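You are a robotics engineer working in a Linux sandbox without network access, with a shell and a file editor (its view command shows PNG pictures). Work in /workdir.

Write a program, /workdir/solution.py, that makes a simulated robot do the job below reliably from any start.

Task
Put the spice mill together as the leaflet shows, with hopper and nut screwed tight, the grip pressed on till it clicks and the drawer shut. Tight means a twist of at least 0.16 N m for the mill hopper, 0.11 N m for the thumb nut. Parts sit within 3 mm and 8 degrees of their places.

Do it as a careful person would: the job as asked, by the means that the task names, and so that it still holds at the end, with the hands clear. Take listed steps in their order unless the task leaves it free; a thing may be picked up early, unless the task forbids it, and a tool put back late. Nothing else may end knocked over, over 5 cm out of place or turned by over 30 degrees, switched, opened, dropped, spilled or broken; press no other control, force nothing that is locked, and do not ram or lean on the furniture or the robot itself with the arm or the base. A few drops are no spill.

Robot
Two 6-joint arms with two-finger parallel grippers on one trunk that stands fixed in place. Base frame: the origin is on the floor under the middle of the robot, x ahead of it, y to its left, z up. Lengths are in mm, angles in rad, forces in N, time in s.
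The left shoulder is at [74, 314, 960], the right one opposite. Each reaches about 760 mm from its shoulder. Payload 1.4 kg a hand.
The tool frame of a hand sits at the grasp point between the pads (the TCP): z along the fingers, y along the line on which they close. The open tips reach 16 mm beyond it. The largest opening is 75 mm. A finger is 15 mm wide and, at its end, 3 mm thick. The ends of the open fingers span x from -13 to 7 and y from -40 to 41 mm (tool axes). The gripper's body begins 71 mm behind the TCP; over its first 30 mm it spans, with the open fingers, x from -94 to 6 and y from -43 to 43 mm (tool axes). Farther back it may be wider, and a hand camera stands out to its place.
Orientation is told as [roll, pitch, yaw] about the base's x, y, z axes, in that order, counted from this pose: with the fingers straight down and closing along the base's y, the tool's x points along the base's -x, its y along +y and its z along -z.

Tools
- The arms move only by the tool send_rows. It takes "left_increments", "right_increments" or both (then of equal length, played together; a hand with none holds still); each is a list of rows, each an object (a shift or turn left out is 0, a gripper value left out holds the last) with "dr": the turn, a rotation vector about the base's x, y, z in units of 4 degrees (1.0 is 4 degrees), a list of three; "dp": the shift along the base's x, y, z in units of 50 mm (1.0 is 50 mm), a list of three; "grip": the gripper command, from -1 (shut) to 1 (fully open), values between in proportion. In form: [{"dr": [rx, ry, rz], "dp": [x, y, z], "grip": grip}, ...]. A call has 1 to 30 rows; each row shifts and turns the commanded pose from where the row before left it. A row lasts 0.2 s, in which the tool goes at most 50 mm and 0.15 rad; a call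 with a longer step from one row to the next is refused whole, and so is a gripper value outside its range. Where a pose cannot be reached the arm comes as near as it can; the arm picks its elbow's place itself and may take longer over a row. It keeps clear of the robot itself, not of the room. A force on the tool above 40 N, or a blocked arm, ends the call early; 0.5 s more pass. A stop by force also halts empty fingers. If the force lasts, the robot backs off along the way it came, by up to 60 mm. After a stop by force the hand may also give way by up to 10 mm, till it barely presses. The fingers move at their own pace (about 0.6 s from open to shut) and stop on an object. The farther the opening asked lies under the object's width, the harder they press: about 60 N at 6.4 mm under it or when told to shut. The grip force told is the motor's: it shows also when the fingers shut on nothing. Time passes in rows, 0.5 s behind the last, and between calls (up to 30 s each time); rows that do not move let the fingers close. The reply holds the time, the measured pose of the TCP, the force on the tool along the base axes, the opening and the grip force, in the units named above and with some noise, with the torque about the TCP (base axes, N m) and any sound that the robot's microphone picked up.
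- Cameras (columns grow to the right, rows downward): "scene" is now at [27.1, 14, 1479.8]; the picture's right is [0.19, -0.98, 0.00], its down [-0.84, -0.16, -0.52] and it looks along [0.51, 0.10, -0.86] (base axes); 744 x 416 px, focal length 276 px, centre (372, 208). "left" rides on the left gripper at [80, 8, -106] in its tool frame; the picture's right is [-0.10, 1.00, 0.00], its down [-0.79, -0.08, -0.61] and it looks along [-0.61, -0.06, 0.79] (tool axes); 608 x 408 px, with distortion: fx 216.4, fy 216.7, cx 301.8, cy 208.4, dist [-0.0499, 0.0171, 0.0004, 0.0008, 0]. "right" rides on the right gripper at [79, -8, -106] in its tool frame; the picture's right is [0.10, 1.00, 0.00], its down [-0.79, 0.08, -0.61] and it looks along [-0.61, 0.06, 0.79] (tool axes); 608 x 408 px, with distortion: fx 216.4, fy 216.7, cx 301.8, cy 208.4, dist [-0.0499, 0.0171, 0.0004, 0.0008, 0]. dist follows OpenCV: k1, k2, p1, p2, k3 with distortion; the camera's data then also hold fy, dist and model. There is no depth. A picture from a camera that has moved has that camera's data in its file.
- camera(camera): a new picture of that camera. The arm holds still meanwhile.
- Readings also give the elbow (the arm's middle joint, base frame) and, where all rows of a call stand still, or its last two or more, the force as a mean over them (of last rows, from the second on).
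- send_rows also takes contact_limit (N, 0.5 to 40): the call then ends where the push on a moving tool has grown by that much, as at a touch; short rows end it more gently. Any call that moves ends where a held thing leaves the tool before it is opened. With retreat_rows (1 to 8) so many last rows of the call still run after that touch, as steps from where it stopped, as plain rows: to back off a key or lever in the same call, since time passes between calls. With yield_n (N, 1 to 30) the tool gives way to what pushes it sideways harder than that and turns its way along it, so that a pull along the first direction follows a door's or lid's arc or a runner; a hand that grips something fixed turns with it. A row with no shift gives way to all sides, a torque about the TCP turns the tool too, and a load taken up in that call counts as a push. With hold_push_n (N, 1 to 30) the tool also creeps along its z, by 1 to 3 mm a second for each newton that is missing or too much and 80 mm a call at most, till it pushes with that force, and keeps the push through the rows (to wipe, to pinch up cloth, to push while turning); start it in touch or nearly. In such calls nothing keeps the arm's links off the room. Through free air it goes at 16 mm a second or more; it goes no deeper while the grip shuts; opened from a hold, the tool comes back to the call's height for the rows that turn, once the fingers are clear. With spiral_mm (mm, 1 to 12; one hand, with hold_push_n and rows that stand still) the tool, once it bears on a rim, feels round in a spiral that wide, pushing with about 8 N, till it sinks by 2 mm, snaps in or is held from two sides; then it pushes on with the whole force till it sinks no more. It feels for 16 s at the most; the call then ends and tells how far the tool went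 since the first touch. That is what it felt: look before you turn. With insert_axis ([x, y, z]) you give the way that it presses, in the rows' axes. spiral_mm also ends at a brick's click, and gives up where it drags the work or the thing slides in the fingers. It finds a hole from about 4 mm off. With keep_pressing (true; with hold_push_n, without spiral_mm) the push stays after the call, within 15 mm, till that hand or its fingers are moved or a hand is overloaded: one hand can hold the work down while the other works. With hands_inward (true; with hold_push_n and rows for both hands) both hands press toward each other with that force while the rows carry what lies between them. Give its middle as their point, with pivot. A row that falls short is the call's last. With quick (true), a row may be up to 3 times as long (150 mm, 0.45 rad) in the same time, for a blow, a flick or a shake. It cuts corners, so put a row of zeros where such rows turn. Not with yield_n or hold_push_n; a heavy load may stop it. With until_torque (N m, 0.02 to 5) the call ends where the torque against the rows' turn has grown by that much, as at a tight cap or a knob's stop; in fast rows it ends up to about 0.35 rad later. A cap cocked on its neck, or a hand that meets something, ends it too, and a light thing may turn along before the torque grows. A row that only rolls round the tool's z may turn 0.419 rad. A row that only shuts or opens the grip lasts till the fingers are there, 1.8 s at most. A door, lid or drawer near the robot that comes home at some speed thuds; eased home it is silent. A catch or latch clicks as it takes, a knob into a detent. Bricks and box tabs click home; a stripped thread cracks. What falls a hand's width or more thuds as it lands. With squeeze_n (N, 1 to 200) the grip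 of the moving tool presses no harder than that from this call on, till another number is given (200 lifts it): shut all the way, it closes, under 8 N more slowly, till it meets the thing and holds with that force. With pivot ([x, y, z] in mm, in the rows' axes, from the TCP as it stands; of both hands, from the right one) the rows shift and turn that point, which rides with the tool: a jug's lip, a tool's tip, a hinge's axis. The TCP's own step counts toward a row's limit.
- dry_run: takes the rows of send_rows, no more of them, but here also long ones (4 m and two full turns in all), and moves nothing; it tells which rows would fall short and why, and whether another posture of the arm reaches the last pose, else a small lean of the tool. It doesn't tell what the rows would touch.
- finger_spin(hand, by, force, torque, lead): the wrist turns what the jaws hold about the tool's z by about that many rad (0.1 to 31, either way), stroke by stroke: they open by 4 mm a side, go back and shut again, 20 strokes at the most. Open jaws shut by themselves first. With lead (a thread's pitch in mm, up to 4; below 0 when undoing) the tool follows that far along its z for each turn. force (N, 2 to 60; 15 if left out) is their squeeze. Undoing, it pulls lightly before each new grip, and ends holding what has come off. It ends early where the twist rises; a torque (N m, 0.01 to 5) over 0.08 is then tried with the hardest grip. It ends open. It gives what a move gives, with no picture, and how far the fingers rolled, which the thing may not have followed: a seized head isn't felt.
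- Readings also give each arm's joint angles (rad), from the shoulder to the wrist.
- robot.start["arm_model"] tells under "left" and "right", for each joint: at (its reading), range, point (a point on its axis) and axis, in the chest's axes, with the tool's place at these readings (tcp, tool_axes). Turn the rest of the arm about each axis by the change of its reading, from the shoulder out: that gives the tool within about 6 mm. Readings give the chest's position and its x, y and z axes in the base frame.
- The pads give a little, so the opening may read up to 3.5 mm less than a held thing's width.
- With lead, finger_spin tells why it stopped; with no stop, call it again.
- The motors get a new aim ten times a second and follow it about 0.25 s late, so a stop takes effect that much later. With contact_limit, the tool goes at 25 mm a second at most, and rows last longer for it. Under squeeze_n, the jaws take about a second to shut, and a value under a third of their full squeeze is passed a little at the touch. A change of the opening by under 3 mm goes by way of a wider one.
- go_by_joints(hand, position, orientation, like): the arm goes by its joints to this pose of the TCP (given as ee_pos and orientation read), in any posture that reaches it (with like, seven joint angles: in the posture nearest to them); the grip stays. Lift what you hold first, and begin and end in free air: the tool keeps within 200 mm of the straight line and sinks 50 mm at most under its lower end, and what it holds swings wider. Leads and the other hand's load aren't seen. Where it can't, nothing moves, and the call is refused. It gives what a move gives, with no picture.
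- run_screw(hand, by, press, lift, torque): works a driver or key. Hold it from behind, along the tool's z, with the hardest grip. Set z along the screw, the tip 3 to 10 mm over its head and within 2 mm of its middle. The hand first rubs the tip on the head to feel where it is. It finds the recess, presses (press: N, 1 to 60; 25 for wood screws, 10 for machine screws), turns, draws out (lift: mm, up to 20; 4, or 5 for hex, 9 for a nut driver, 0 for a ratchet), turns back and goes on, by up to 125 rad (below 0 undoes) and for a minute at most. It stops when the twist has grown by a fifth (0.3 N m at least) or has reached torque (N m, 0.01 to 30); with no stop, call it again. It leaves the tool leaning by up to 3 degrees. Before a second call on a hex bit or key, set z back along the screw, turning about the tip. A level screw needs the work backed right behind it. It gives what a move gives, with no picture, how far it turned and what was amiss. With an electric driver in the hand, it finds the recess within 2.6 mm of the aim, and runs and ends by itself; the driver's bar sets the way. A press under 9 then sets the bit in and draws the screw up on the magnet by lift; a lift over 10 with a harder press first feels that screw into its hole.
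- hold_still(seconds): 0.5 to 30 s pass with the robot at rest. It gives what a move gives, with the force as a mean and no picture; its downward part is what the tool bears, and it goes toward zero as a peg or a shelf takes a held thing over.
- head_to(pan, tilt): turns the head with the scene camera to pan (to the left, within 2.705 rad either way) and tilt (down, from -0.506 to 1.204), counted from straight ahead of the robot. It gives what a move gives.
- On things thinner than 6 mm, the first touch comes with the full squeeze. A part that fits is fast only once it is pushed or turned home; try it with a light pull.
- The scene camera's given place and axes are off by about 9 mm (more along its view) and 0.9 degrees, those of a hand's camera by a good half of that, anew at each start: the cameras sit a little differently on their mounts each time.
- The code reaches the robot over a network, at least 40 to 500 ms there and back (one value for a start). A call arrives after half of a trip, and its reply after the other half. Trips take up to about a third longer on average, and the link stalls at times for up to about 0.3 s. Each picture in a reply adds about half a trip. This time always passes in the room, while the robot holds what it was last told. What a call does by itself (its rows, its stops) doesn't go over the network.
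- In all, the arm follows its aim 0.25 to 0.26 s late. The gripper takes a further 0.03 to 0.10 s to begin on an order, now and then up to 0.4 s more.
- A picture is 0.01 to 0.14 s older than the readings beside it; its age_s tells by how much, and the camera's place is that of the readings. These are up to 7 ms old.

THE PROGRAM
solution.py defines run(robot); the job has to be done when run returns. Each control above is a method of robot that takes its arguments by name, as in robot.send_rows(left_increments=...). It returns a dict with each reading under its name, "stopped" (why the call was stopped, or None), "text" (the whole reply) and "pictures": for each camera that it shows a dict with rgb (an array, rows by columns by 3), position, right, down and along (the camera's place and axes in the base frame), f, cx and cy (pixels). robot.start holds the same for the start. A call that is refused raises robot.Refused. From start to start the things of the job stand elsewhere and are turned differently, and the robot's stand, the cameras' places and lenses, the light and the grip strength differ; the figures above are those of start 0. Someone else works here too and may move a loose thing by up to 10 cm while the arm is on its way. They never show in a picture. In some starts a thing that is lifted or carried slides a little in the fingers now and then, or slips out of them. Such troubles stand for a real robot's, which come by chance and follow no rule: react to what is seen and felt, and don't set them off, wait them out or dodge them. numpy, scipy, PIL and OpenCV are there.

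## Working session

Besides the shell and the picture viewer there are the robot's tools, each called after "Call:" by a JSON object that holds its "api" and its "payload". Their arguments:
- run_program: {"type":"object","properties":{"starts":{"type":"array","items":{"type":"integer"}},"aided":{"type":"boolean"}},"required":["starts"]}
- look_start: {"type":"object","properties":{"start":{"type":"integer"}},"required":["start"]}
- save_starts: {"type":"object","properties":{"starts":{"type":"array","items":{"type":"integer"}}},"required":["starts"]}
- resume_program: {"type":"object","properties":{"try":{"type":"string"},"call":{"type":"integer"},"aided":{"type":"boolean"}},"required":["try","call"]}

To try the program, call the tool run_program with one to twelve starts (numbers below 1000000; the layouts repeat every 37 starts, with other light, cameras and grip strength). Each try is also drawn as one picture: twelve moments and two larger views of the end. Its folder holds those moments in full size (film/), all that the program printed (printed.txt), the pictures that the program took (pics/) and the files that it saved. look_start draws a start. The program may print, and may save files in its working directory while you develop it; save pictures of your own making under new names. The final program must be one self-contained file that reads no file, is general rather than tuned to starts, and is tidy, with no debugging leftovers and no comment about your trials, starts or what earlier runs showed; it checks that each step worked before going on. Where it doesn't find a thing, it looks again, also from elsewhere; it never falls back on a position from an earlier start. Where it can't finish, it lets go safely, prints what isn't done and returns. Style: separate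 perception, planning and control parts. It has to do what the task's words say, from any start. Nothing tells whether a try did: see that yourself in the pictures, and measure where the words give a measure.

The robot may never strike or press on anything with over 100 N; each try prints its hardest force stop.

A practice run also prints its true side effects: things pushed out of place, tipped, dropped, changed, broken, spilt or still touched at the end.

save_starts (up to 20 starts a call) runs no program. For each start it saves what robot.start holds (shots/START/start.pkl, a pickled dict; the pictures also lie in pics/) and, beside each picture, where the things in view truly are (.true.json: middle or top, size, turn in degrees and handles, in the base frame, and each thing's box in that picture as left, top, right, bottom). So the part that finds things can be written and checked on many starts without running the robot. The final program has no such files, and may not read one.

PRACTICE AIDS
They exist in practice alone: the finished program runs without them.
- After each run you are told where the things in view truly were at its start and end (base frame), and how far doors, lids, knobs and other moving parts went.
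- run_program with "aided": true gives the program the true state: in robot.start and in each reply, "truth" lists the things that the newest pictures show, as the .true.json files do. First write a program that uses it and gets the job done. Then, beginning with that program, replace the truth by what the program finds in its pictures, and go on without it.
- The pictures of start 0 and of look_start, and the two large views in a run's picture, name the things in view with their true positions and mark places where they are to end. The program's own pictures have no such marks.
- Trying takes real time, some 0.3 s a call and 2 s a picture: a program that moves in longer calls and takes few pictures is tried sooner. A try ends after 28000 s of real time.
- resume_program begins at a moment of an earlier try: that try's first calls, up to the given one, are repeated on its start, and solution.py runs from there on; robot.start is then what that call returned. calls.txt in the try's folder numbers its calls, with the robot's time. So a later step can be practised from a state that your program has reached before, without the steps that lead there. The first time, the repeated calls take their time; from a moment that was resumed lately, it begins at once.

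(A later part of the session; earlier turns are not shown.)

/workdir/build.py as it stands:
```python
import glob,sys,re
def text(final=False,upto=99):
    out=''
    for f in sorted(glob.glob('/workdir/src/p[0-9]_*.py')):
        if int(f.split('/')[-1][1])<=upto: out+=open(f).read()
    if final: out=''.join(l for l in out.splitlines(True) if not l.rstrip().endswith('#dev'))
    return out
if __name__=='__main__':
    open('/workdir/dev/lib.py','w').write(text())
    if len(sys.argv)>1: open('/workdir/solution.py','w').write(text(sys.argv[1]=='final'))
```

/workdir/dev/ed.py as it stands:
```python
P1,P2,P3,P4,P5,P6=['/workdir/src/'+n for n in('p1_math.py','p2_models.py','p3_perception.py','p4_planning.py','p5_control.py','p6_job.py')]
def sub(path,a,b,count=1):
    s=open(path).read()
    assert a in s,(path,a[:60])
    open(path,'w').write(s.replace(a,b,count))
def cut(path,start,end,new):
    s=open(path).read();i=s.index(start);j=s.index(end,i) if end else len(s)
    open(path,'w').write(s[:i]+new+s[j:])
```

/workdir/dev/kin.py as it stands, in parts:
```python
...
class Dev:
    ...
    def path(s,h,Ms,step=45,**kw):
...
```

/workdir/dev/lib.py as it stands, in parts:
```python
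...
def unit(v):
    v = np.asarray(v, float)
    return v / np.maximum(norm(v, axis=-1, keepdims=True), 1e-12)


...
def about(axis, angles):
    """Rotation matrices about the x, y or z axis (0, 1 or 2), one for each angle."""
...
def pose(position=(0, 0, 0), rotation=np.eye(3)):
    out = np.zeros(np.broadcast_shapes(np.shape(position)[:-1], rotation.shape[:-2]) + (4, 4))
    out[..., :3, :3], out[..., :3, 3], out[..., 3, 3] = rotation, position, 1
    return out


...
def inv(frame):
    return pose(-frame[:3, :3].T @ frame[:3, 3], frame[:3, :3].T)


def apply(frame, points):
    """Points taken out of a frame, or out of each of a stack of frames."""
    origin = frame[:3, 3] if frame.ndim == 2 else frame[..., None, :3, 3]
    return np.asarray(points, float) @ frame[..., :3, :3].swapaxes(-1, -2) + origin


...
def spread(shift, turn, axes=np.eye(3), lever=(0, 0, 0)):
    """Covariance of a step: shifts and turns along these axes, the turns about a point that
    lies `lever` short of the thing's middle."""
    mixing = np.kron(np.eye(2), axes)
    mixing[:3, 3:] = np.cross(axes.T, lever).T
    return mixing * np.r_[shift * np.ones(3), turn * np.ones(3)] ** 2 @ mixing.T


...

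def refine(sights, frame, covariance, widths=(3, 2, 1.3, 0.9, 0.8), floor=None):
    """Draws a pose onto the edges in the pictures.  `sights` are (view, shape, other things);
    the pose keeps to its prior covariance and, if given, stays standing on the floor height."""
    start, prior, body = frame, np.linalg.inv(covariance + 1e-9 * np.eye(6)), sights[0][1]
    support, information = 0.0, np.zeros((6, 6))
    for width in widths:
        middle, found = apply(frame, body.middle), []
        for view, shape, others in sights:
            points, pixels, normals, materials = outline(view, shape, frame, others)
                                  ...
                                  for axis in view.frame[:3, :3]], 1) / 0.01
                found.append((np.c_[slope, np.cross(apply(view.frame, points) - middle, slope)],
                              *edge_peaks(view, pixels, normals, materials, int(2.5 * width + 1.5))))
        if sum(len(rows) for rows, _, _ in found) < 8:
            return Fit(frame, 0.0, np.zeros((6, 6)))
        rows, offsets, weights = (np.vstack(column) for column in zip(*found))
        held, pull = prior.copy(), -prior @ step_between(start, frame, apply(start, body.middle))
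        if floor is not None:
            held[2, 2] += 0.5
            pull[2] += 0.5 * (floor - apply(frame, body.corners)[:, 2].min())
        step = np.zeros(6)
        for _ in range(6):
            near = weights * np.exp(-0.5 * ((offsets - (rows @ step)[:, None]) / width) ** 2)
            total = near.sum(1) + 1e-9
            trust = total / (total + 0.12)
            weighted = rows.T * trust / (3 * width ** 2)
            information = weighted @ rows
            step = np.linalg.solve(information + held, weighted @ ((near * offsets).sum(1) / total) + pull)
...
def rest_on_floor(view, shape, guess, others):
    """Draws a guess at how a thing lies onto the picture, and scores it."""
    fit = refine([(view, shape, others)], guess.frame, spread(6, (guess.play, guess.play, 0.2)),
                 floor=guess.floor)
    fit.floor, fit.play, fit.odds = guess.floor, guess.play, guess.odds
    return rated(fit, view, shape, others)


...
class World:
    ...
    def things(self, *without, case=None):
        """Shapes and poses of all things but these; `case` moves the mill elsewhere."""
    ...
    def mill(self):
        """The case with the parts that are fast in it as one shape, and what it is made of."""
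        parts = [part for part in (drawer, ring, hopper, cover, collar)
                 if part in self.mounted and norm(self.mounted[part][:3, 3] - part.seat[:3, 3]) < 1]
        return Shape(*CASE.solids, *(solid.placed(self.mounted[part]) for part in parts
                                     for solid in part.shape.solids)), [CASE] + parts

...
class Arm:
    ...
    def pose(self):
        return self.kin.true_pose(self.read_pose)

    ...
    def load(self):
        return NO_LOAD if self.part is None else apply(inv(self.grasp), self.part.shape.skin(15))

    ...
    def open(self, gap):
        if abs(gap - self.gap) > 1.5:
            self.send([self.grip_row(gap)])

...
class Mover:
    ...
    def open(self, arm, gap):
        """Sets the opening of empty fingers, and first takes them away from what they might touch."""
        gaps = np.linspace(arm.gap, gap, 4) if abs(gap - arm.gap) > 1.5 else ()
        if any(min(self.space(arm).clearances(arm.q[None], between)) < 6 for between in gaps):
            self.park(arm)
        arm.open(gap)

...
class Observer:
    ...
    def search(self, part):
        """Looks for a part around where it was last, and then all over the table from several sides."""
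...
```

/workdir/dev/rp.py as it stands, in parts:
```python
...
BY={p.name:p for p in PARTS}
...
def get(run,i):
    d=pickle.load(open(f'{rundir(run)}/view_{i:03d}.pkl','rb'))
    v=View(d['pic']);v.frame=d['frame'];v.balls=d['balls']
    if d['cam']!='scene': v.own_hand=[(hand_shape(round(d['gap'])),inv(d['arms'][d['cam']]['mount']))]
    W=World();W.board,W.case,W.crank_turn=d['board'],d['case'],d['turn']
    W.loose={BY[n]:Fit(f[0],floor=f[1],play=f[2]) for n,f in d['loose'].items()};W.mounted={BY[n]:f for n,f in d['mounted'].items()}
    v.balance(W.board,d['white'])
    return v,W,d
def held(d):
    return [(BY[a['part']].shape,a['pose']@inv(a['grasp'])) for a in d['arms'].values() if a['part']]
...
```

```bash
cd /workdir; for s in 248 256 257; do echo == $s; grep -v '^[23]' runs/035_start$s/log.txt | grep -A26 "MOVE thumb" | head -44 | cut -c3-200; done
```

```text
== 248
 572s c282 #47 MOVE thumb nut left mount hold (0, 0, 10) pitch 30>30 gap 41 cost 1.8 to [437. 138. 922.]
 583s c286 #48 close thumb nut 0.54 (0.47) at [ 272. -217.  751.] tilt 0 |true err [-2.2 -9.4  0.9] tilt 0
 583s c286 #48 RIVAL thumb nut 0.81 (0.77) at [ 270. -224.  754.] tilt 0 |true err [ -3.3 -15.6   4.1] tilt 0
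 591s c289 #49 MOVE thumb nut left mount hold (0, 0, 10) pitch 30>30 gap 41 cost 1.7 to [437. 138. 922.]
 600s c292 #50 close thumb nut 0.81 (0.79) at [ 274. -221.  755.] tilt 0 |true err [  0.2 -12.6   5.1] tilt 0
 607s c297 #50 picked gap 22.6 miss [0.7 0.3 2.9]
 615s c302 #51 held 0.85 [-0.9 -0.9  2. ] [-0.2 -0.3 -0. ]; wide 0.85 [-3.4 -0.9  3.2] [-0.  -0.5  2.3] |true err [ 3.9 -5.1  1.1] tilt 1 own tilt 0.5
 615s c302 #51 mill 0.72 [ 0.9 -0.4  2.7] [ 0.12  0.31 -0.16]
 619s c304 #51   lower (0, 0): 8.1 F [-1.4, 1.7, 3.5]
 624s c307 #52 mill 0.67 [-0.4 -2.8  0.2] [0.03 0.08 0.02]
 624s c307 #52 crank seen 0.39 (0.65) turn -2.2 pin [ 69.6  -2.  150.1] |true -3
 631s c311 #52 strokes -1.05 2.09
 643s c317 #52 SETBACK the fingers shut to 0.0 mm on the thumb nut
 658s c324 #53 MOVE thumb nut left mount hold (0, 0, 10) pitch 30>30 gap 41 cost 1.6 to [437. 138. 922.]
 664s c327 #54 mill 0.72 [ 0.4 -0.8  2.1] [ 0.07  0.29 -0.29]
 670s c331 #54 STOP stopped in row 1 (left hand): the held thing left the tool; the commanded pose is now the measured one heard None
 670s c331 #54 SETBACK the fingers shut to 0.0 mm on the thumb nut
 677s c335 #55 MOVE thumb nut left mount hold (0, 0, 10) pitch 30>30 gap 41 cost 2.2 to [437. 138. 922.]
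 684s c338 #56 mill 0.73 [ 0.7 -1.1  1.6] [ 0.11  0.16 -0.3 ]
 690s c342 #56 SETBACK the fingers shut to 4.2 mm on the thumb nut
 697s c346 #57 MOVE thumb nut left mount hold (0, 0, 10) pitch 30>30 gap 41 cost 2.9 to [437. 138. 922.]
 704s c349 #58 mill 0.71 [ 0.1 -0.6  1.7] [-0.11  0.15  0.06]
 709s c353 #58 SETBACK the fingers shut to 3.9 mm on the thumb nut
 716s c357 #59 MOVE thumb nut left mount hold (0, 0, 10) pitch 30>30 gap 41 cost 3.2 to [437. 138. 922.]
 723s c360 #60 mill 0.75 [ 1.1 -0.3  0.9] [-0.02  0.08 -0.05]
 728s c364 #60 SETBACK the fingers shut to 3.9 mm on the thumb nut
 728s c364 #60 ABORT setbacks
 735s c367 #60 END cpu 88 rss 283
== 256
 532s c276 #49 MOVE thumb nut right ASIDE hold (0, 0, 10) pitch 30>30 gap 41 cost 5.1 to [ 340. -178.  752.]
 540s c279 #50 close thumb nut 0.84 (0.80) at [ 343. -293.  750.] tilt 0 |true err [ 2.  -0.9  0.2] tilt 0
 544s c283 #50 picked gap 22.8 miss [ 0.5 -0.   0.1]
 547s c286 #51 held 0.86 [-0.1  0.6  0.6] [0.  0.8 0. ]; wide 0.86 [-0.4  0.8  0.7] [-0.2  1.7 -0. ] |true err [1.4 0.5 1.7] tilt 1 own tilt 0.9
 557s c292 #52 MOVE thumb nut left mount hold (0, 0, 10) pitch 30>30 gap 41 cost 1.8 to [436.  63. 922.]
 567s c296 #53 close thumb nut 0.63 (0.59) at [ 336. -181.  763.] tilt 0 |true err [-4.2 -4.3  1.1] tilt 0
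 567s c296 #53 RIVAL thumb nut 0.87 (0.83) at [ 337. -185.  767.] tilt 0 |true err [-2.8 -8.4  4.9] tilt 0
 573s c301 #53 picked gap 22.4 miss [ 1.  -0.   1.3]
 579s c306 #54 held 0.85 [-1.3 -0.3  1.4] [-0.3 -0.3 -0. ]; wide 0.86 [-4.1 -0.4  2.8] [-0.1 -0.2 -2.1] |true err [ 2.3 -3.6  0.5] tilt 0 own tilt 0.2
 579s c306 #54 mill 0.73 [0.3 0.  1.7] [ 0.01  0.29 -0.41]
 583s c310 #54   lower (0, 0): 9.5 F [2.2, -1.2, 4.8]
 583s c311 #55 held 0.81 [-0.9  0.   0.7] [-0.2 -0.2 -0. ]; wide 0.81 [-3.   0.1  1.6] [-0.5  0.1 -0. ] |true err [ 2.  -2.5  0.5] tilt 1 own tilt 1.1
 583s c311 #55 mill 0.72 [-0.   0.   1.9] [ 0.11  0.38 -0.27]
 583s c311 #55   seen at [ 3.8 -0.7  9.9]
 588s c315 #55   lower (0, 0): 9.1 F [-0.4, 0.3, 6.7]
 594s c318 #56 mill 0.68 [-1.6 -2.2  1. ] [-0.07  0.07 -0.13]
 594s c318 #56 crank seen 0.31 (0.58) turn -3.7 pin [ 69.5  -5.  149.6] |true -6
 599s c322 #56 strokes -0.98 1.88
 603s c324 #56 STOP None heard thud
 609s c326 #56 SETBACK the fingers shut to 0.0 mm on the thumb nut
 623s c333 #57 MOVE thumb nut left mount hold (0, 0, 10) pitch 30>30 gap 41 cost 1.8 to [436.  63. 922.]
 629s c336 #58 mill 0.72 [-0.4 -0.5  1.4] [ 0.19  0.16 -0.15]
 634s c340 #58 SETBACK the fingers shut to 4.2 mm on the thumb nut
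 640s c344 #59 MOVE thumb nut left mount hold (0, 0, 10) pitch 30>30 gap 41 cost 2.6 to [436.  63. 922.]
 647s c347 #60 mill 0.73 [-0.3 -0.8  1.3] [ 0.09  0.28 -0.52]
 652s c351 #60 SETBACK the fingers shut to 3.8 mm on the thumb nut
 658s c355 #61 MOVE thumb nut left mount hold (0, 0, 10) pitch 30>30 gap 41 cost 3.1 to [436.  63. 922.]
 665s c358 #62 mill 0.71 [ 0.4 -0.1  1.4] [ 0.03  0.36 -0.58]
 670s c362 #62 SETBACK the fingers shut to 0.0 mm on the thumb nut
 676s c366 #63 MOVE thumb nut left mount hold (0, 0, 10) pitch 30>30 gap 41 cost 3.0 to [436.  63. 922.]
 683s c369 #64 mill 0.72 [ 0.1 -0.8  1.6] [ 0.15  0.05 -0.11]
 688s c373 #64 SETBACK the fingers shut to 3.8 mm on the thumb nut
 688s c373 #64 ABORT setbacks
 695s c376 #64 END cpu 89 rss 263
== 257
 612s c271 #47 MOVE thumb nut left mount hold (0, 0, 10) pitch 30>30 gap 41 cost 1.7 to [443.  65. 922.]
 624s c275 #48 close thumb nut 0.58 (0.49) at [ 287. -243.  763.] tilt 0 |true err [-3.6 -9.1  1.4] tilt 0
 624s c275 #48 RIVAL thumb nut 0.85 (0.81) at [ 288. -246.  768.] tilt 0 |true err [ -2.7 -11.8   6. ] tilt 0
 633s c281 #48 picked gap 22.8 miss [ 0.8 -1.2  4. ]
 642s c286 #49 held 0.84 [-1.3 -0.1  2.9] [-0.   0.2  0. ]; wide 0.86 [-5.2  0.1  4.9] [ 0.   0.3 -2.2] |true err [ 4.3 -5.2  0.1] tilt 0 own tilt 0.6
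 642s c286 #49 mill 0.72 [0.9 0.7 2.4] [0.11 0.21 0.02]
 646s c288 #49   lower (0, 0): 7.9 F [-0.8, 1.6, 4.5]
 652s c291 #50 mill 0.77 [-0.6 -3.   1. ] [-0.12 -0.04  0.15]
 652s c291 #50 crank seen 0.38 (0.70) turn -5.3 pin [ 69.6  -5.2 150. ] |true -7
 660s c296 #50 strokes -0.98 1.88
 664s c298 #50 STOP None heard thud
 671s c300 #50 SETBACK the fingers shut to 0.0 mm on the thumb nut
 687s c307 #51 MOVE thumb nut left mount hold (0, 0, 10) pitch 30>30 gap 41 cost 1.7 to [443.  65. 922.]
 694s c310 #52 mill 0.68 [ 0.1 -0.6  2.2] [0.17 0.21 0.16]
 702s c315 #52 SETBACK the fingers shut to 3.8 mm on the thumb nut
 710s c319 #53 MOVE thumb nut left mount hold (0, 0, 10) pitch 30>30 gap 41 cost 3.3 to [443.  65. 922.]
 717s c322 #54 mill 0.70 [-0.1 -0.7  2.1] [0.1  0.32 0.06]
 724s c326 #54 SETBACK the fingers shut to 3.8 mm on the thumb nut
 732s c330 #55 MOVE thumb nut left mount hold (0, 0, 10) pitch 30>30 gap 41 cost 2.3 to [443.  65. 922.]
 740s c333 #56 mill 0.74 [ 0.4 -0.6  2.2] [-0.08  0.1   0.16]
 748s c338 #56 SETBACK the fingers shut to 3.8 mm on the thumb nut
 756s c342 #57 MOVE thumb nut left mount hold (0, 0, 10) pitch 30>30 gap 41 cost 3.0 to [443.  65. 922.]
 765s c345 #58 mill 0.74 [ 0.5 -0.7  1.6] [0.07 0.21 0.15]
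 772s c349 #58 SETBACK the fingers shut to 3.8 mm on the thumb nut
 772s c349 #58 ABORT setbacks
 779s c352 #58 END cpu 88 rss 392
```

```bash
cd /workdir && cat > dev/t_held2.py <<'E'
"""errors of narrow / wide held fits against the truth, referred to the mill seen in the same picture"""
from rp import *
import sys,re
NM={'drawer':'spice drawer','ring burr':'ring burr','spindle':'burr spindle','hopper':'mill hopper','cover':'hopper cover','collar':'thrust collar','crank':'mill crank','thumb nut':'thumb nut','grip':'crank grip'}
rows=[]
runs=sorted(glob.glob('/workdir/runs/03[345]_*'))[int(sys.argv[1])::2]
for r in runs:
    run=r.split('/')[-1];L=open(r+'/log.txt').read().split('\n');first=False
    for k,l in enumerate(L):
        if 'picked' in l: first=True;miss=l.split('miss')[1]
        m=re.search(r'#(\d+) held ',l)
        if not m or ' mill ' not in L[k+1] or '|true err' not in l: continue
        i=int(m.group(1));v,W,d=get(run,i);a=d['arms'][d['cam']];part=BY[a['part']]
        if part is drawer: continue
        T=d['truth'].get('spice mill case');t=d['truth'][NM[part.name]]
        expected=a['pose']@inv(a['grasp']);others=W.things();closing=a['pose'][:3,1];ahead=unit(np.cross(closing,Z));axes=np.array([ahead,closing,np.cross(ahead,closing)]).T
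        lever=apply(expected,part.shape.middle)-apply(a['pose'],8*Z)
        fits=[expected]+[refine([(v,part.shape,others)],expected,spread(s,(0.012,0.03,0.012),axes,lever)).frame for s in((0.8,0.5,1.5),(1.6,0.5,2),(3,0.5,4))]
        shape,members=W.mill()
        case=refine([(v,shape,W.things(*members)+[(part.shape,fits[1])])],W.case,spread(2.0,(0.003,0.003,0.015)),(4,3,2,1.3,0.9,0.8)).frame
        M=case@inv(pose(np.r_[T['centre'][:2],752],about(2,np.radians(T['yaw'])))@pose([0,5,0]))
        truth=apply(M,t['centre'])
        rows.append((run,i,part.name,first,d['cam'],np.array([axes.T@(apply(f,part.shape.middle)-truth) for f in fits]),miss));first=False
pickle.dump(rows,open('/tmp/held%s.pkl'%sys.argv[1],'wb'))
E
cd dev; (OMP_NUM_THREADS=1 python3 t_held2.py 0 & OMP_NUM_THREADS=1 python3 t_held2.py 1; wait); python3 - <<'E'
import pickle,numpy as np
np.set_printoptions(precision=1,suppress=True,linewidth=200)
R=sum((pickle.load(open('/tmp/held%d.pkl'%k,'rb')) for k in(0,1)),[])
for n in ['ring burr','spindle','hopper','cover','collar','crank','thumb nut','grip']:
    E=np.array([r[5] for r in R if r[2]==n and r[3] and abs(r[5][1]).max()<12]);print(n,len(E))
    for k,t in enumerate(['expected','narrow','mid','wide']): print('   %-9s'%t,'median',np.median(E[:,k],0),'std',E[:,k].std(0),'max',abs(E[:,k]-np.median(E[:,k],0)).max(0))
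for r in sorted(R):
    if r[2]=='thumb nut' and r[3]: print(r[0],r[1],r[4],*r[5],r[6])
E
```

```text
ring burr 36
   expected  median [ 2.4 -0.4 -0.5] std [1.1 0.7 1. ] max [3.  1.5 2.3]
   narrow    median [ 1.9 -0.1  0.1] std [0.7 0.4 0.4] max [1.7 0.9 0.8]
   mid       median [ 1.6 -0.1  0.3] std [0.6 0.4 0.4] max [1.3 0.9 0.8]
   wide      median [ 1.5 -0.1  0.4] std [0.6 0.4 0.4] max [1.3 0.9 0.9]
spindle 35
   expected  median [ 2.3 -0.3 -1.3] std [0.8 0.8 2.2] max [ 1.6  2.2 11.1]
   narrow    median [ 1.9 -0.2  0.3] std [0.6 0.5 1.2] max [1.5 1.4 6.5]
   mid       median [ 1.5 -0.2  0.4] std [0.7 0.5 1.2] max [2.  1.3 6.7]
   wide      median [ 1.3 -0.1  0.5] std [0.8 0.5 1.2] max [2.2 1.3 6.5]
hopper 35
   expected  median [ 0.4 -0.4  1.1] std [1.1 0.9 1.8] max [2.8 2.2 7.3]
   narrow    median [-0.   0.1  1.3] std [1.  0.7 0.8] max [2.4 1.4 3. ]
   mid       median [-0.1  0.1  1.3] std [1.1 0.7 0.8] max [2.3 1.4 2.9]
   wide      median [-0.1  0.1  1.3] std [1.1 0.7 0.8] max [2.3 1.4 2.8]
cover 35
   expected  median [ 1.6 -0.4 -0.4] std [1.  0.8 0.8] max [2.3 1.9 2.3]
   narrow    median [ 1.5 -0.  -0.3] std [0.7 0.4 0.5] max [1.9 1.  1.3]
   mid       median [ 1.5 -0.  -0.3] std [0.6 0.4 0.4] max [1.7 1.  1.3]
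   wide      median [ 1.4 -0.  -0.3] std [0.6 0.4 0.5] max [1.6 1.  1.4]
collar 36
   expected  median [ 2.4 -0.1 -1.3] std [1.5 0.7 0.9] max [4.6 2.  1.7]
   narrow    median [ 2.3 -0.1 -0.5] std [1.3 0.6 0.7] max [3.1 1.5 1.6]
   mid       median [ 1.9 -0.1 -0.3] std [1.1 0.6 0.6] max [2.4 1.5 1.4]
   wide      median [ 1.4 -0.  -0.2] std [1.  0.6 0.5] max [2.1 1.5 1.4]
crank 35
   expected  median [ 0.2 -0.7  0. ] std [1.4 1.2 0.9] max [4.1 4.6 2.5]
   narrow    median [-0.  -0.4  0.2] std [1.3 1.  0.4] max [4.1 4.9 1. ]
   mid       median [-0.3 -0.4  0.3] std [1.2 1.1 0.4] max [3.6 5.  0.9]
   wide      median [-0.5 -0.4  0.3] std [1.3 1.1 0.4] max [3.9 5.  1.1]
thumb nut 35
   expected  median [ 3.6 -0.2 -1.6] std [1.3 0.7 1.2] max [4.3 2.3 3.7]
   narrow    median [ 3.  -0.   0.1] std [1.  0.5 0.8] max [3.5 1.  2.5]
   mid       median [ 2.1 -0.   0.3] std [0.8 0.5 0.7] max [2.4 1.1 1.6]
   wide      median [1.  0.1 0.4] std [0.7 0.5 0.5] max [1.9 1.  1.3]
grip 31
   expected  median [ 1.3 -0.1  0.2] std [1.  0.8 1.1] max [2.4 1.6 2.8]
   narrow    median [0.9 0.2 0.7] std [0.8 0.6 0.6] max [2.  1.2 1.9]
   mid       median [0.7 0.2 0.8] std [0.7 0.6 0.6] max [1.6 1.2 1.7]
   wide      median [0.5 0.2 0.9] std [1.  0.6 0.8] max [3.7 1.4 3.1]
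033_start148 52 left [ 3.3 -0.8 -3.3] [ 3.2 -0.9 -1. ] [ 2.7 -0.9 -0.8] [ 1.7 -0.9 -0.2]  [ 0.6 -0.6  0.8]
033_start149 52 left [ 4.7 -0.4 -1.1] [ 4.  -0.6 -1.3] [ 3.  -0.5 -0.8] [ 1.7 -0.5 -0.2]  [0.8 0.4 1.1]
033_start150 65 left [ 2.1 -0.2  0.1] [ 1.5 -0.3  1.4] [ 0.6 -0.3  1.6] [-0.1 -0.3  1.7]  [ 0.7 -0.5  0.9]
033_start152 59 left [ 5.  -0.6 -1.9] [ 4.2  0.1 -0.9] [ 3.1  0.1 -0.4] [2.2 0.2 0. ]  [ 0.3 -0.3  1.5]
033_start153 56 left [ 4.4 -0.5 -0.7] [ 4.  -0.4  0.7] [ 3.4 -0.4  0.8] [ 2.9 -0.4  0.9]  [ 0.  -0.4  0.9]
033_start154 49 left [ 4.4 -1.  -0.9] [ 3.8 -0.7  0.7] [ 2.7 -0.7  0.9] [ 1.8 -0.6  1. ]  [-0.3 -0.8  0.6]
033_start155 66 left [1.4 0.5 0.9] [1.3 0.8 1. ] [1.  0.8 1. ] [0.7 0.8 1.1]  [-0.4  0.5 -0.5]
033_start160 57 left [ 3.2 -0.6 -1. ] [ 2.7 -0.4 -0.4] [ 1.9 -0.4 -0.1] [ 1.4 -0.3  0.2]  [ 1.1 -0.6  0.5]
033_start161 48 left [ 3.6 -0.1 -1.7] [3.  0.2 0. ] [2.1 0.2 0.3] [1.2 0.3 0.5]  [-1.   0.8  1.2]
033_start163 58 left [ 3.1 -1.  -3.3] [ 2.7 -0.6 -1. ] [ 1.9 -0.6 -0.5] [ 1.  -0.6 -0.1]  [-0.2  0.5  0.5]
033_start164 59 left [ 5.2 -0.3 -0.3] [ 4.   0.2 -0.1] [2.2 0.3 0.3] [0.9 0.3 0.5]  [0.9 0.8 1.4]
033_start166 51 left [ 3.8 -1.1 -1.6] [ 3.1 -0.4 -0.2] [ 2.1 -0.4  0.1] [ 0.9 -0.3  0.3]  [-0.   0.7  0.6]
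034_start190 49 left [ 1.9 -0.2 -1.7] [1.7 0.1 0.2] [1.4 0.1 0.3] [1.  0.2 0.4]  [ 0.1 -0.2  1.4]
034_start204 77 left [ 4.1  0.6 -2.4] [ 3.2  0.3 -1. ] [ 2.   0.3 -0.4] [1.1 0.3 0. ]  [ 0.3 -0.1  0.6]
034_start205 65 left [ 3.9 -0.8 -1.2] [ 3.4 -0.7  0.6] [ 2.7 -0.6  0.8] [ 1.9 -0.6  1. ]  [-0.1 -0.2  0.4]
034_start206 51 left [ 2.3 -0.1 -3.2] [ 2.6 -0.   0.1] [ 2.7 -0.   0.1] [ 2.3 -0.   0.3]  [ 1.9 -0.7  2.1]
034_start209 64 left [ 3.   0.1 -1.6] [2.6 0.3 0.2] [2.  0.3 0.3] [1.3 0.3 0.4]  [-1.  -0.   0.5]
034_start210 57 right [ 1.9  0.6 -0.8] [ 1.7 -0.   0.3] [ 1.4 -0.   0.4] [1.  0.  0.5]  [-0.5  0.6  0.2]
034_start212 62 left [ 3.8 -0.7 -2. ] [ 3.5 -0.3  0.6] [ 2.6 -0.3  0.8] [ 1.6 -0.3  1. ]  [ 0.7 -1.1  2.7]
034_start213 47 left [ 3.2  1.4 -0.7] [2.3 0.9 0.3] [1.2 0.9 0.6] [0.3 1.  0.7]  [0.7 1.1 0.6]
034_start215 57 left [ 3.6 -0.3 -1.5] [ 3.  -0.5  0. ] [ 1.9 -0.5  0.2] [ 0.8 -0.4  0.4]  [-0.1 -0.   0.7]
034_start216 58 left [ 3.5  0.5 -1.9] [2.7 0.1 0.1] [1.7 0.1 0.1] [0.8 0.1 0.1]  [-0.4  0.1  0.8]
034_start217 64 left [ 3.8 -0.4 -0.9] [ 3.3 -0.2  0.3] [ 2.3 -0.1  0.5] [ 1.5 -0.   0.6]  [0.4 0.2 0. ]
035_start222 58 left [ 4.8 -0.5 -1.6] [ 3.7 -0.1 -1.1] [ 2.1 -0.1 -0.4] [ 0.8 -0.   0.2]  [-0.6  0.2  0.2]
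035_start229 62 left [ 3.3 -0.3 -2.5] [ 2.8  0.4 -0.7] [ 1.9  0.4 -0.3] [1.2 0.5 0. ]  [-0.4  0.9  0.7]
035_start232 53 left [ 2.9  0.4 -2. ] [2.3 0.1 0.3] [1.5 0.2 0.5] [0.9 0.2 0.6]  [ 1.4 -0.8  1.1]
035_start236 49 left [ 2.7  0.1 -1.4] [2.1 0.  0.7] [1.  0.1 0.9] [0.1 0.1 1.1]  [1.8 2.  0.3]
035_start241 56 left [ 4.3  0.8 -2.8] [ 3.9  0.7 -1.4] [ 3.2  0.8 -1.1] [ 2.4  0.8 -0.7]  [-0.3 -0.1  1.5]
035_start247 58 left [ 4.6  2.1 -1.3] [3.9 0.7 0.2] [2.4 0.7 0.5] [0.4 0.9 0.9]  [-1.  -0.8 -0.3]
035_start248 51 left [ 6.1  0.7 -3.5] [ 5.2 -0.1 -1.6] [ 3.7 -0.1 -0.8] [ 2.3  0.  -0.1]  [0.7 0.3 2.9]
035_start250 46 left [ 3.5  1.4 -1.8] [3.  1.  0.1] [2.  1.  0.3] [0.9 1.1 0.6]  [1.2 0.6 0.7]
035_start254 61 left [2.4 0.5 0.9] [2.  0.6 0.9] [1.4 0.6 1. ] [0.9 0.7 1.1]  [-1.3 -0.2 -0.7]
035_start256 54 left [ 5.2 -0.2 -2.6] [ 3.9 -0.5 -1.1] [ 2.2 -0.4 -0.3] [ 1.  -0.3  0.2]  [ 1.  -0.   1.3]
035_start257 49 left [ 7.9 -0.1 -5.3] [ 6.6 -0.2 -2.4] [ 4.5 -0.  -1.3] [ 2.7  0.1 -0.4]  [ 0.8 -1.2  4. ]
035_start258 54 left [ 2.5  0.6 -0.8] [2.1 0.5 0.2] [1.5 0.6 0.3] [0.9 0.6 0.5]  [-1.2  0.4 -0.1]
```

```bash
cd /workdir && for f in runs/03[345]_*/log.txt; do echo -n "$(echo $f | cut -d/ -f2) "; awk '/MOVE/{p=($0 ~ /thumb nut/)} p && /lower/{sub(/.*lower/,""); sub(/ F.*/,""); printf "%s;", $0} p&&/TIGHT/{sub(/.*TIGHT/,""); printf " T%s", $1}' $f; echo; done
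```

```text
033_start148  (0, 0): 9.5; (0, 0): 10.0; (2.2, 0): 10.6; (-2.2, 0): 10.5; (0, 2): 9.9; (0, -2): 10.1; (np.float64(3.6), np.float64(0.0)): 6.0; T6.40
033_start149  (0, 0): 3.8; T7.45 T7.47
033_start150  (0, 0): 5.6; T6.46 T6.54
033_start152  (0, 0): 9.3; (0, 0): 9.9; (2.2, 0): 10.5; (-2.2, 0): 10.3; (0, 2): 10.2; (0, -2): 5.7; T6.38
033_start153  (0, 0): 10.4; (0, 0): 12.0; (2.2, 0): 12.0; (-2.2, 0): 6.7; T6.45 T6.51 T6.60
033_start154  (0, 0): 7.7; T6.36
033_start155  (0, 0): 5.7; T6.44
033_start160  (0, 0): 9.0; T6.45
033_start161  (0, 0): 11.2; (0, 0): 11.6; (2.2, 0): 6.8; T6.42
033_start163  (0, 0): 9.3; (0, 0): 10.8; (2.2, 0): 5.1; T6.41 T7.33 T7.36
033_start164  (0, 0): 10.2; (0, 0): 6.4; T6.33
033_start166  (0, 0): 4.5; T6.35
034_start190  (0, 0): 11.8; (0, 0): 6.9; T6.42
034_start204  (0, 0): 9.4; (0, 0): 5.0; T6.48 T6.56
034_start205  (0, 0): 6.2; T6.37
034_start206  (0, 0): 10.7; (0, 0): 10.9; (2.2, 0): 6.0; T6.34
034_start209  (0, 0): 11.4; (0, 0): 11.4; (2.2, 0): 6.5; T6.39
034_start210  (0, 0): 10.8; (0, 0): 5.7; T6.43
034_start211 
034_start212  (0, 0): 10.6; (0, 0): 11.4; (2.2, 0): 6.1; T6.41
034_start213  (0, 0): 8.6; T6.39
034_start215  (0, 0): 10.6; (0, 0): 5.7; T6.39
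034_start216  (0, 0): 6.5; T6.36
034_start217  (0, 0): 11.6; (0, 0): 11.9; (2.2, 0): 12.4; (-2.2, 0): 6.5; T6.32
035_start222  (0, 0): 9.2; (0, 0): 10.4; (2.2, 0): 5.5; T6.41
035_start229  (0, 0): 10.2; (0, 0): 10.0; (2.2, 0): 11.2; (-2.2, 0): 11.5; (0, 2): 11.6; (0, -2): 6.6; T6.37
035_start232  (0, 0): 7.0; T6.37
035_start236  (0, 0): 4.6; T6.39
035_start241  (0, 0): 9.2; (0, 0): 9.6; (2.2, 0): 9.8; (-2.2, 0): 9.7; (0, 2): 9.6; (0, -2): 10.2; (np.float64(3.6), np.float64(0.0)): 10.5; (np.float64(-3.5968865409838062), np.float64(0.14969038475984578)): 10.3; (np.float64(1.9450883011253033), np.float64(3.0292955453084276)): 10.5; (np.float64(-1.764938956826518), np.float64(-3.1376727806889178)): 10.5; (np.float64(-1.8174459765594873), np.float64(3.1075537199359453)): 10.7; (np.float64(1.6866600166813577), np.float64(-3.1804367605925514)): 5.7; T6.40
035_start247  (0, 0): 5.9; T6.50 T6.52 T6.59 T6.62
035_start248  (0, 0): 8.1;
035_start250  (0, 0): 5.8; T6.37
035_start254  (0, 0): 5.5; T6.39
035_start256  (0, 0): 9.5; (0, 0): 9.1;
035_start257  (0, 0): 7.9;
035_start258  (0, 0): 5.2; T6.36
```

```bash
cd /workdir && python3 - <<'E'
import sys; sys.path.insert(0,'dev')
from ed import *
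sub(P3,'''widths=(3, 2, 1.3, 0.9, 0.8), floor=None):''','''widths=(3, 2, 1.3, 0.9, 0.8), floor=None, give=1.4):''')
sub(P3,'''            held[2, 2] += 0.5
            pull[2] += 0.5 * (floor - apply(frame, body.corners)[:, 2].min())''','''            held[2, 2] += give ** -2
            pull[2] += give ** -2 * (floor - apply(frame, body.corners)[:, 2].min())''')
E
python3 build.py; cat > dev/t_close.py <<'E'
from rp import *
import sys,re
H={(r[0],r[1]):r for r in sum((pickle.load(open('/tmp/held%d.pkl'%k,'rb')) for k in(0,1)),[])}
rows=[]
for r in sorted(glob.glob('/workdir/runs/03[345]_*'))[int(sys.argv[1])::2]:
    run=r.split('/')[-1];L=open(r+'/log.txt').read().split('\n');c=None
    for k,l in enumerate(L):
        m=re.search(r'#(\d+) close ',l)
        if m: c=int(m.group(1));rival=False
        if 'RIVAL' in l: rival=True
        m=re.search(r'#(\d+) held ',l)
        if not m or (run,int(m.group(1))) not in H: continue
        h=H[run,int(m.group(1))]
        if not h[3] or rival or abs(h[5][1]).max()>12: continue
        part=BY[h[2]];v,W,d=get(run,c);a=d['arms'][d['cam']]
        if part not in W.loose or W.loose[part].floor is None: continue
        d2=pickle.load(open(f'{r}/view_{h[1]:03d}.pkl','rb'));P2=d2['arms'][d2['cam']]['pose']
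        closing=P2[:3,1];ahead=unit(np.cross(closing,Z));axes=np.array([ahead,closing,np.cross(ahead,closing)]).T
        g=W.loose[part];others=W.things(part);old=rest_on_floor(v,part.shape,g,others)
        F=[]
        for give,up in((1.4,0),(2.5,0),(4,0),(2.5,2),(4,2),(8,2)):
            f=refine([(v,part.shape,others)],old.frame,spread(8,(g.play+1e-4,g.play+1e-4,0.2)),(1.3,0.9,0.8),g.floor+up,give)
            F.append(np.r_[h[5][0]+axes.T@P2[:3,:3]@a['pose'][:3,:3].T@(apply(f.frame,part.shape.middle)-apply(old.frame,part.shape.middle)),apply(f.frame,part.shape.corners)[:,2].min()-g.floor])
        rows.append((run,c,part.name,np.array([np.r_[h[5][0],0]]+F)))
pickle.dump(rows,open('/tmp/close%s.pkl'%sys.argv[1],'wb'))
E
cd dev; (OMP_NUM_THREADS=1 python3 t_close.py 0 & OMP_NUM_THREADS=1 python3 t_close.py 1; wait); python3 - <<'E'
import pickle,numpy as np
np.set_printoptions(precision=1,suppress=True,linewidth=200)
R=sum((pickle.load(open('/tmp/close%d.pkl'%k,'rb')) for k in(0,1)),[])
for n in ['ring burr','spindle','hopper','cover','collar','crank','thumb nut','grip']:
    E=np.array([r[3] for r in R if r[2]==n]);print(n,len(E))
    for k,t in enumerate(['old','1.4','2.5','4','2.5+2','4+2','8+2']): print('   %-6s'%t,'median',np.median(E[:,k],0),'std',E[:,k].std(0),'max',abs(E[:,k]-np.median(E[:,k],0)).max(0))
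E
```

```text
ring burr 35
   old    median [ 2.3 -0.4 -0.4  0. ] std [1.1 0.7 1.  0. ] max [3.  1.5 2.3 0. ]
   1.4    median [ 2.3 -0.4 -0.4  0.6] std [1.2 0.7 1.  0.9] max [3.  1.5 2.2 2.5]
   2.5    median [ 2.2 -0.4 -0.5  0.6] std [1.1 0.7 1.  1. ] max [3.  1.5 2.3 2.8]
   4      median [ 2.2 -0.3 -0.5  0.6] std [1.1 0.7 1.  1. ] max [3.  1.5 2.3 2.9]
   2.5+2  median [ 2.1 -0.3 -0.4  0.7] std [1.1 0.7 1.  0.9] max [3.1 1.5 2.3 2.8]
   4+2    median [ 2.1 -0.3 -0.4  0.7] std [1.1 0.7 1.  1. ] max [3.1 1.5 2.3 2.9]
   8+2    median [ 2.1 -0.3 -0.5  0.7] std [1.1 0.7 1.  1. ] max [3.  1.5 2.3 2.9]
spindle 35
   old    median [ 2.3 -0.3 -1.3  0. ] std [0.8 0.8 2.2 0. ] max [ 1.6  2.2 11.1  0. ]
   1.4    median [ 2.3 -0.3 -1.4 -0.4] std [0.7 0.8 2.3 0.5] max [ 1.7  2.2 11.1  1.3]
   2.5    median [ 2.5 -0.3 -1.7 -0.5] std [0.8 0.8 2.3 0.7] max [ 1.8  2.2 11.5  1.8]
   4      median [ 2.6 -0.3 -1.7 -0.6] std [0.8 0.8 2.3 0.8] max [ 2.   2.2 11.5  2.1]
   2.5+2  median [ 2.1 -0.3 -1.2 -0.1] std [0.7 0.8 2.3 0.7] max [ 1.7  2.2 11.4  1.7]
   4+2    median [ 2.5 -0.3 -1.5 -0.4] std [0.8 0.8 2.3 0.8] max [ 1.9  2.2 11.6  2.2]
   8+2    median [ 2.6 -0.3 -1.7 -0.6] std [0.8 0.8 2.4 0.8] max [ 2.1  2.2 11.6  1.9]
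hopper 34
   old    median [ 0.4 -0.3  0.9  0. ] std [1.1 1.  1.8 0. ] max [2.8 2.2 7.4 0. ]
   1.4    median [ 0.4 -0.3  0.9  1.1] std [1.1 1.  1.8 1. ] max [2.8 2.2 7.3 2.5]
   2.5    median [ 0.4 -0.3  1.   1.2] std [1.1 1.  1.8 1. ] max [2.8 2.2 7.3 2.5]
   4      median [ 0.4 -0.3  1.   1.2] std [1.1 1.  1.8 1. ] max [2.8 2.2 7.3 2.5]
   2.5+2  median [ 0.4 -0.3  1.   1.2] std [1.1 1.  1.8 1. ] max [2.8 2.2 7.3 2.5]
   4+2    median [ 0.4 -0.3  1.   1.2] std [1.1 1.  1.8 1. ] max [2.8 2.2 7.3 2.5]
   8+2    median [ 0.4 -0.3  1.   1.2] std [1.1 1.  1.8 1. ] max [2.8 2.2 7.3 2.5]
cover 35
   old    median [ 1.6 -0.4 -0.4  0. ] std [1.  0.8 0.8 0. ] max [2.3 1.9 2.3 0. ]
   1.4    median [ 1.5 -0.4 -0.4  1.5] std [1.  0.8 0.8 1.2] max [2.3 1.9 2.2 3.1]
   2.5    median [ 1.3 -0.3 -0.3  1.7] std [0.9 0.8 0.8 1.4] max [2.1 1.9 1.7 3.2]
   4      median [ 1.3 -0.3 -0.4  1.7] std [0.9 0.8 0.8 1.4] max [2.1 1.9 1.7 3.2]
   2.5+2  median [ 1.2 -0.3 -0.2  1.8] std [0.9 0.8 0.8 1.4] max [2.2 1.9 1.6 3.1]
   4+2    median [ 1.2 -0.3 -0.3  1.8] std [0.9 0.8 0.8 1.4] max [2.1 1.9 1.7 3.2]
   8+2    median [ 1.2 -0.3 -0.4  1.8] std [0.9 0.8 0.8 1.4] max [2.1 1.9 1.7 3.2]
collar 34
   old    median [ 2.4 -0.1 -1.3  0. ] std [1.6 0.7 0.8 0. ] max [4.6 2.  1.8 0. ]
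   1.4    median [ 2.4 -0.1 -1.4  0.2] std [1.6 0.7 0.8 1.1] max [4.6 2.  1.8 3.2]
   2.5    median [ 2.3 -0.1 -1.3  0.3] std [1.5 0.7 0.8 1.3] max [4.8 2.1 1.7 3.5]
   4      median [ 2.2 -0.1 -1.2  0.3] std [1.5 0.7 0.7 1.4] max [4.9 2.1 1.9 3.6]
   2.5+2  median [ 2.1 -0.1 -1.   0.6] std [1.5 0.7 0.7 1.3] max [4.3 2.1 1.6 3.3]
   4+2    median [ 2.2 -0.1 -1.1  0.5] std [1.5 0.7 0.7 1.4] max [4.6 2.1 1.8 3.5]
   8+2    median [ 2.2 -0.1 -1.2  0.4] std [1.5 0.7 0.7 1.4] max [4.8 2.1 1.9 3.6]
crank 33
   old    median [ 0.2 -0.7  0.   0. ] std [1.3 1.  0.9 0. ] max [3.5 2.5 2.5 0. ]
   1.4    median [ 0.1 -0.7  0.   2. ] std [1.3 1.  0.9 1.6] max [3.4 2.5 2.5 3.4]
   2.5    median [-0.3 -0.7  0.4  2.4] std [1.2 1.  0.9 1.8] max [3.  2.5 2.4 3.8]
   4      median [-0.5 -0.7  0.5  2.4] std [1.2 1.  0.9 1.9] max [3.  2.5 2.4 4. ]
   2.5+2  median [-0.5 -0.7  0.5  2.4] std [1.2 1.  0.9 1.9] max [2.9 2.5 2.4 3.9]
   4+2    median [-0.6 -0.7  0.6  2.4] std [1.2 1.  0.9 1.9] max [3.  2.5 2.4 4.1]
   8+2    median [-0.6 -0.7  0.6  2.4] std [1.2 1.  0.9 2. ] max [3.1 2.5 2.4 4.2]
thumb nut 30
   old    median [ 3.6 -0.2 -1.6  0. ] std [1.  0.7 1.  0. ] max [2.5 2.3 2.5 0. ]
   1.4    median [ 3.7 -0.2 -1.6  2.5] std [1.  0.7 1.  1.4] max [2.3 2.3 2.4 3.3]
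   2.5    median [ 2.8 -0.2 -1.   3.2] std [0.9 0.7 0.9 1.7] max [2.  2.3 2.6 4.5]
   4      median [ 2.5 -0.1 -0.7  3.5] std [0.9 0.7 1.  1.9] max [2.3 2.3 3.1 4.9]
   2.5+2  median [ 2.3 -0.1 -0.7  3.5] std [0.9 0.7 0.9 1.7] max [1.9 2.3 2.5 4.3]
   4+2    median [ 2.4 -0.1 -0.6  3.6] std [0.9 0.7 0.9 1.8] max [2.2 2.3 3.  4.8]
   8+2    median [ 2.4 -0.1 -0.5  3.6] std [0.9 0.7 1.  1.9] max [2.4 2.3 3.4 5.1]
grip 30
   old    median [ 1.2 -0.   0.2  0. ] std [1.  0.8 1.2 0. ] max [2.5 1.5 2.9 0. ]
   1.4    median [ 1.2 -0.   0.2  0.8] std [1.  0.8 1.2 1.2] max [2.5 1.5 2.9 3. ]
   2.5    median [ 1.2 -0.1  0.3  1. ] std [1.  0.8 1.1 1.4] max [1.9 1.6 2.4 3.3]
   4      median [ 1.  -0.1  0.3  1.1] std [1.  0.8 1.  1.5] max [1.8 1.6 2.4 3.5]
   2.5+2  median [ 0.9 -0.1  0.4  1.2] std [0.9 0.8 1.1 1.4] max [1.9 1.6 2.4 3.3]
   4+2    median [ 1.  -0.1  0.3  1.1] std [0.9 0.8 1.  1.4] max [1.8 1.6 2.4 3.6]
   8+2    median [ 1.  -0.1  0.3  1.1] std [1.  0.8 1.  1.5] max [1.7 1.6 2.4 3.7]
```

```bash
cd /workdir && python3 - <<'E'
import glob,re,collections
C=collections.defaultdict(list)
for f in sorted(glob.glob('runs/03[345]_*/log.txt')):
    p=None;seq=[]
    for l in list(open(f))+['MOVE end left ']:
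        m=re.search(r'MOVE (.*?) (left|right) ',l)
        if m:
            if seq: C[p].append(seq)
            p=m.group(1);seq=[]
        m=re.search(r'(lower|touch) (.*): ([-\d.]+) F',l)
        if m: seq.append(float(m.group(3)))
for p,S in C.items():
    print(p,len(S),'probes',sorted(collections.Counter(map(len,S)).items()))
    print('   last',sorted(s[-1] for s in S))
    print('   earlier',sorted(x for s in S for x in s[:-1]))
E
```

```text
ring burr 37 probes [(1, 30), (2, 6), (18, 1)]
   last [-0.7, -0.6, -0.6, -0.5, -0.5, -0.2, 0.1, 0.1, 0.3, 0.3, 0.3, 0.3, 0.3, 0.5, 0.6, 0.9, 0.9, 1.0, 1.1, 1.1, 1.3, 1.3, 1.4, 1.6, 1.6, 1.8, 2.0, 2.3, 2.4, 2.4, 2.4, 2.5, 2.6, 2.8, 2.9, 3.8, 13.5]
   earlier [7.4, 8.2, 8.8, 8.9, 9.2, 9.5, 10.4, 10.6, 10.7, 10.7, 10.8, 11.0, 11.0, 11.1, 11.5, 11.7, 11.8, 11.9, 11.9, 12.0, 12.1, 12.1, 12.3]
spindle 35 probes [(1, 29), (2, 3), (3, 1), (4, 2)]
   last [-2.4, -1.9, -1.8, -1.3, -1.2, -1.2, -0.7, -0.7, -0.5, -0.5, -0.5, -0.5, -0.4, -0.3, -0.3, -0.2, -0.2, -0.1, -0.0, -0.0, 0.0, 0.1, 0.1, 0.1, 0.1, 0.1, 0.2, 0.3, 0.4, 0.7, 0.8, 0.9, 1.0, 1.9, 2.1]
   earlier [6.0, 6.1, 6.3, 7.2, 7.5, 7.8, 8.1, 8.3, 8.4, 9.0, 22.7]
hopper 35 probes [(1, 17), (2, 6), (4, 8), (6, 2), (8, 2)]
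   last [5.0, 5.1, 5.1, 5.2, 5.2, 5.4, 5.5, 5.6, 5.6, 5.7, 5.7, 5.8, 5.9, 6.1, 6.1, 6.2, 6.2, 6.2, 6.3, 6.3, 6.3, 6.3, 6.4, 6.4, 6.4, 6.4, 6.5, 6.5, 6.7, 6.8, 6.8, 7.0, 7.0, 7.2, 7.3]
   earlier [7.9, 8.0, 8.2, 8.5, 8.7, 9.0, 9.1, 9.2, 9.2, 9.2, 9.2, 9.3, 9.4, 9.5, 9.6, 9.6, 9.8, 9.9, 9.9, 9.9, 10.0, 10.3, 10.5, 10.6, 10.6, 10.6, 10.7, 10.7, 10.7, 10.9, 11.1, 11.2, 11.3, 11.3, 11.4, 11.4, 11.5, 11.5, 11.5, 11.6, 11.6, 11.6, 11.6, 11.7, 11.7, 11.8, 11.8, 12.1, 12.2, 12.4, 12.5, 13.1, 13.3, 13.3]
cover 35 probes [(1, 33), (2, 1), (3, 1)]
   last [-1.8, -1.4, -1.4, -1.4, -1.3, -1.2, -1.2, -1.0, -0.9, -0.8, -0.8, -0.8, -0.8, -0.7, -0.7, -0.7, -0.7, -0.6, -0.5, -0.5, -0.5, -0.5, -0.5, -0.4, -0.4, -0.3, -0.1, 0.1, 0.2, 0.2, 0.2, 0.3, 0.4, 2.2, 2.5]
   earlier [3.4, 4.2, 46.0]
collar 36 probes [(1, 33), (3, 1), (13, 1), (17, 1)]
   last [-2.2, -2.1, -2.1, -1.7, -1.6, -1.2, -1.2, -1.1, -0.9, -0.9, -0.8, -0.8, -0.7, -0.7, -0.6, -0.5, -0.5, -0.4, -0.4, -0.4, -0.3, -0.1, -0.1, -0.1, -0.0, 0.0, -0.0, -0.0, 0.2, 0.4, 0.4, 0.4, 0.6, 0.6, 0.7, 1.0]
   earlier [8.0, 8.1, 8.1, 8.2, 8.5, 8.5, 18.6, 21.8, 22.0, 23.8, 24.5, 25.0, 25.3, 25.5, 25.8, 27.4, 28.5, 29.5, 29.9, 32.0, 34.0, 34.2, 34.4, 34.7, 34.8, 35.0, 35.1, 35.2, 35.5, 35.6]
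crank 35 probes [(1, 31), (2, 3), (3, 1)]
   last [-1.0, 1.0, 9.4, 10.1, 10.2, 10.3, 10.5, 10.8, 11.0, 11.1, 11.1, 11.2, 11.4, 11.4, 11.5, 11.6, 11.7, 11.7, 11.7, 11.9, 12.3, 12.5, 12.6, 12.7, 12.9, 13.0, 13.0, 13.1, 13.1, 13.3, 13.3, 13.4, 13.5, 13.7, 14.6]
   earlier [23.4, 23.7, 24.0, 24.8, 25.0]
thumb nut 35 probes [(1, 17), (2, 6), (3, 6), (4, 2), (6, 2), (7, 1), (12, 1)]
   last [3.8, 4.5, 4.6, 5.0, 5.1, 5.2, 5.5, 5.5, 5.6, 5.7, 5.7, 5.7, 5.7, 5.7, 5.8, 5.9, 6.0, 6.0, 6.1, 6.2, 6.4, 6.5, 6.5, 6.5, 6.6, 6.7, 6.8, 6.9, 7.0, 7.7, 7.9, 8.1, 8.6, 9.0, 9.1]
   earlier [9.2, 9.2, 9.3, 9.3, 9.4, 9.5, 9.5, 9.6, 9.6, 9.7, 9.8, 9.9, 9.9, 10.0, 10.0, 10.1, 10.2, 10.2, 10.2, 10.2, 10.3, 10.3, 10.4, 10.4, 10.5, 10.5, 10.5, 10.5, 10.5, 10.6, 10.6, 10.6, 10.7, 10.7, 10.8, 10.8, 10.9, 11.2, 11.2, 11.4, 11.4, 11.4, 11.5, 11.6, 11.6, 11.6, 11.8, 11.9, 12.0, 12.0, 12.4]
grip 31 probes [(1, 11), (2, 4), (3, 4), (4, 10), (8, 2)]
   last [5.7, 6.6, 7.1, 7.1, 7.2, 7.3, 7.4, 7.9, 8.0, 8.1, 8.4, 8.5, 8.6, 9.1, 9.2, 9.4, 9.5, 9.7, 9.7, 9.7, 9.8, 9.9, 10.4, 11.3, 11.3, 11.6, 11.6, 12.0, 12.3, 12.6, 12.9]
   earlier [15.8, 16.1, 16.3, 16.3, 16.4, 16.8, 16.9, 17.1, 17.3, 17.4, 17.6, 17.7, 17.7, 17.7, 18.1, 18.4, 18.6, 18.6, 18.8, 18.8, 19.0, 19.2, 19.3, 19.6, 19.6, 19.7, 19.8, 19.9, 19.9, 19.9, 20.0, 20.0, 20.0, 20.1, 20.2, 20.3, 20.4, 20.5, 20.5, 20.6, 20.6, 20.7, 21.0, 21.1, 21.1, 21.2, 21.2, 21.3, 21.4, 21.4, 21.4, 21.7, 21.8, 21.9, 22.1, 22.3]
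```

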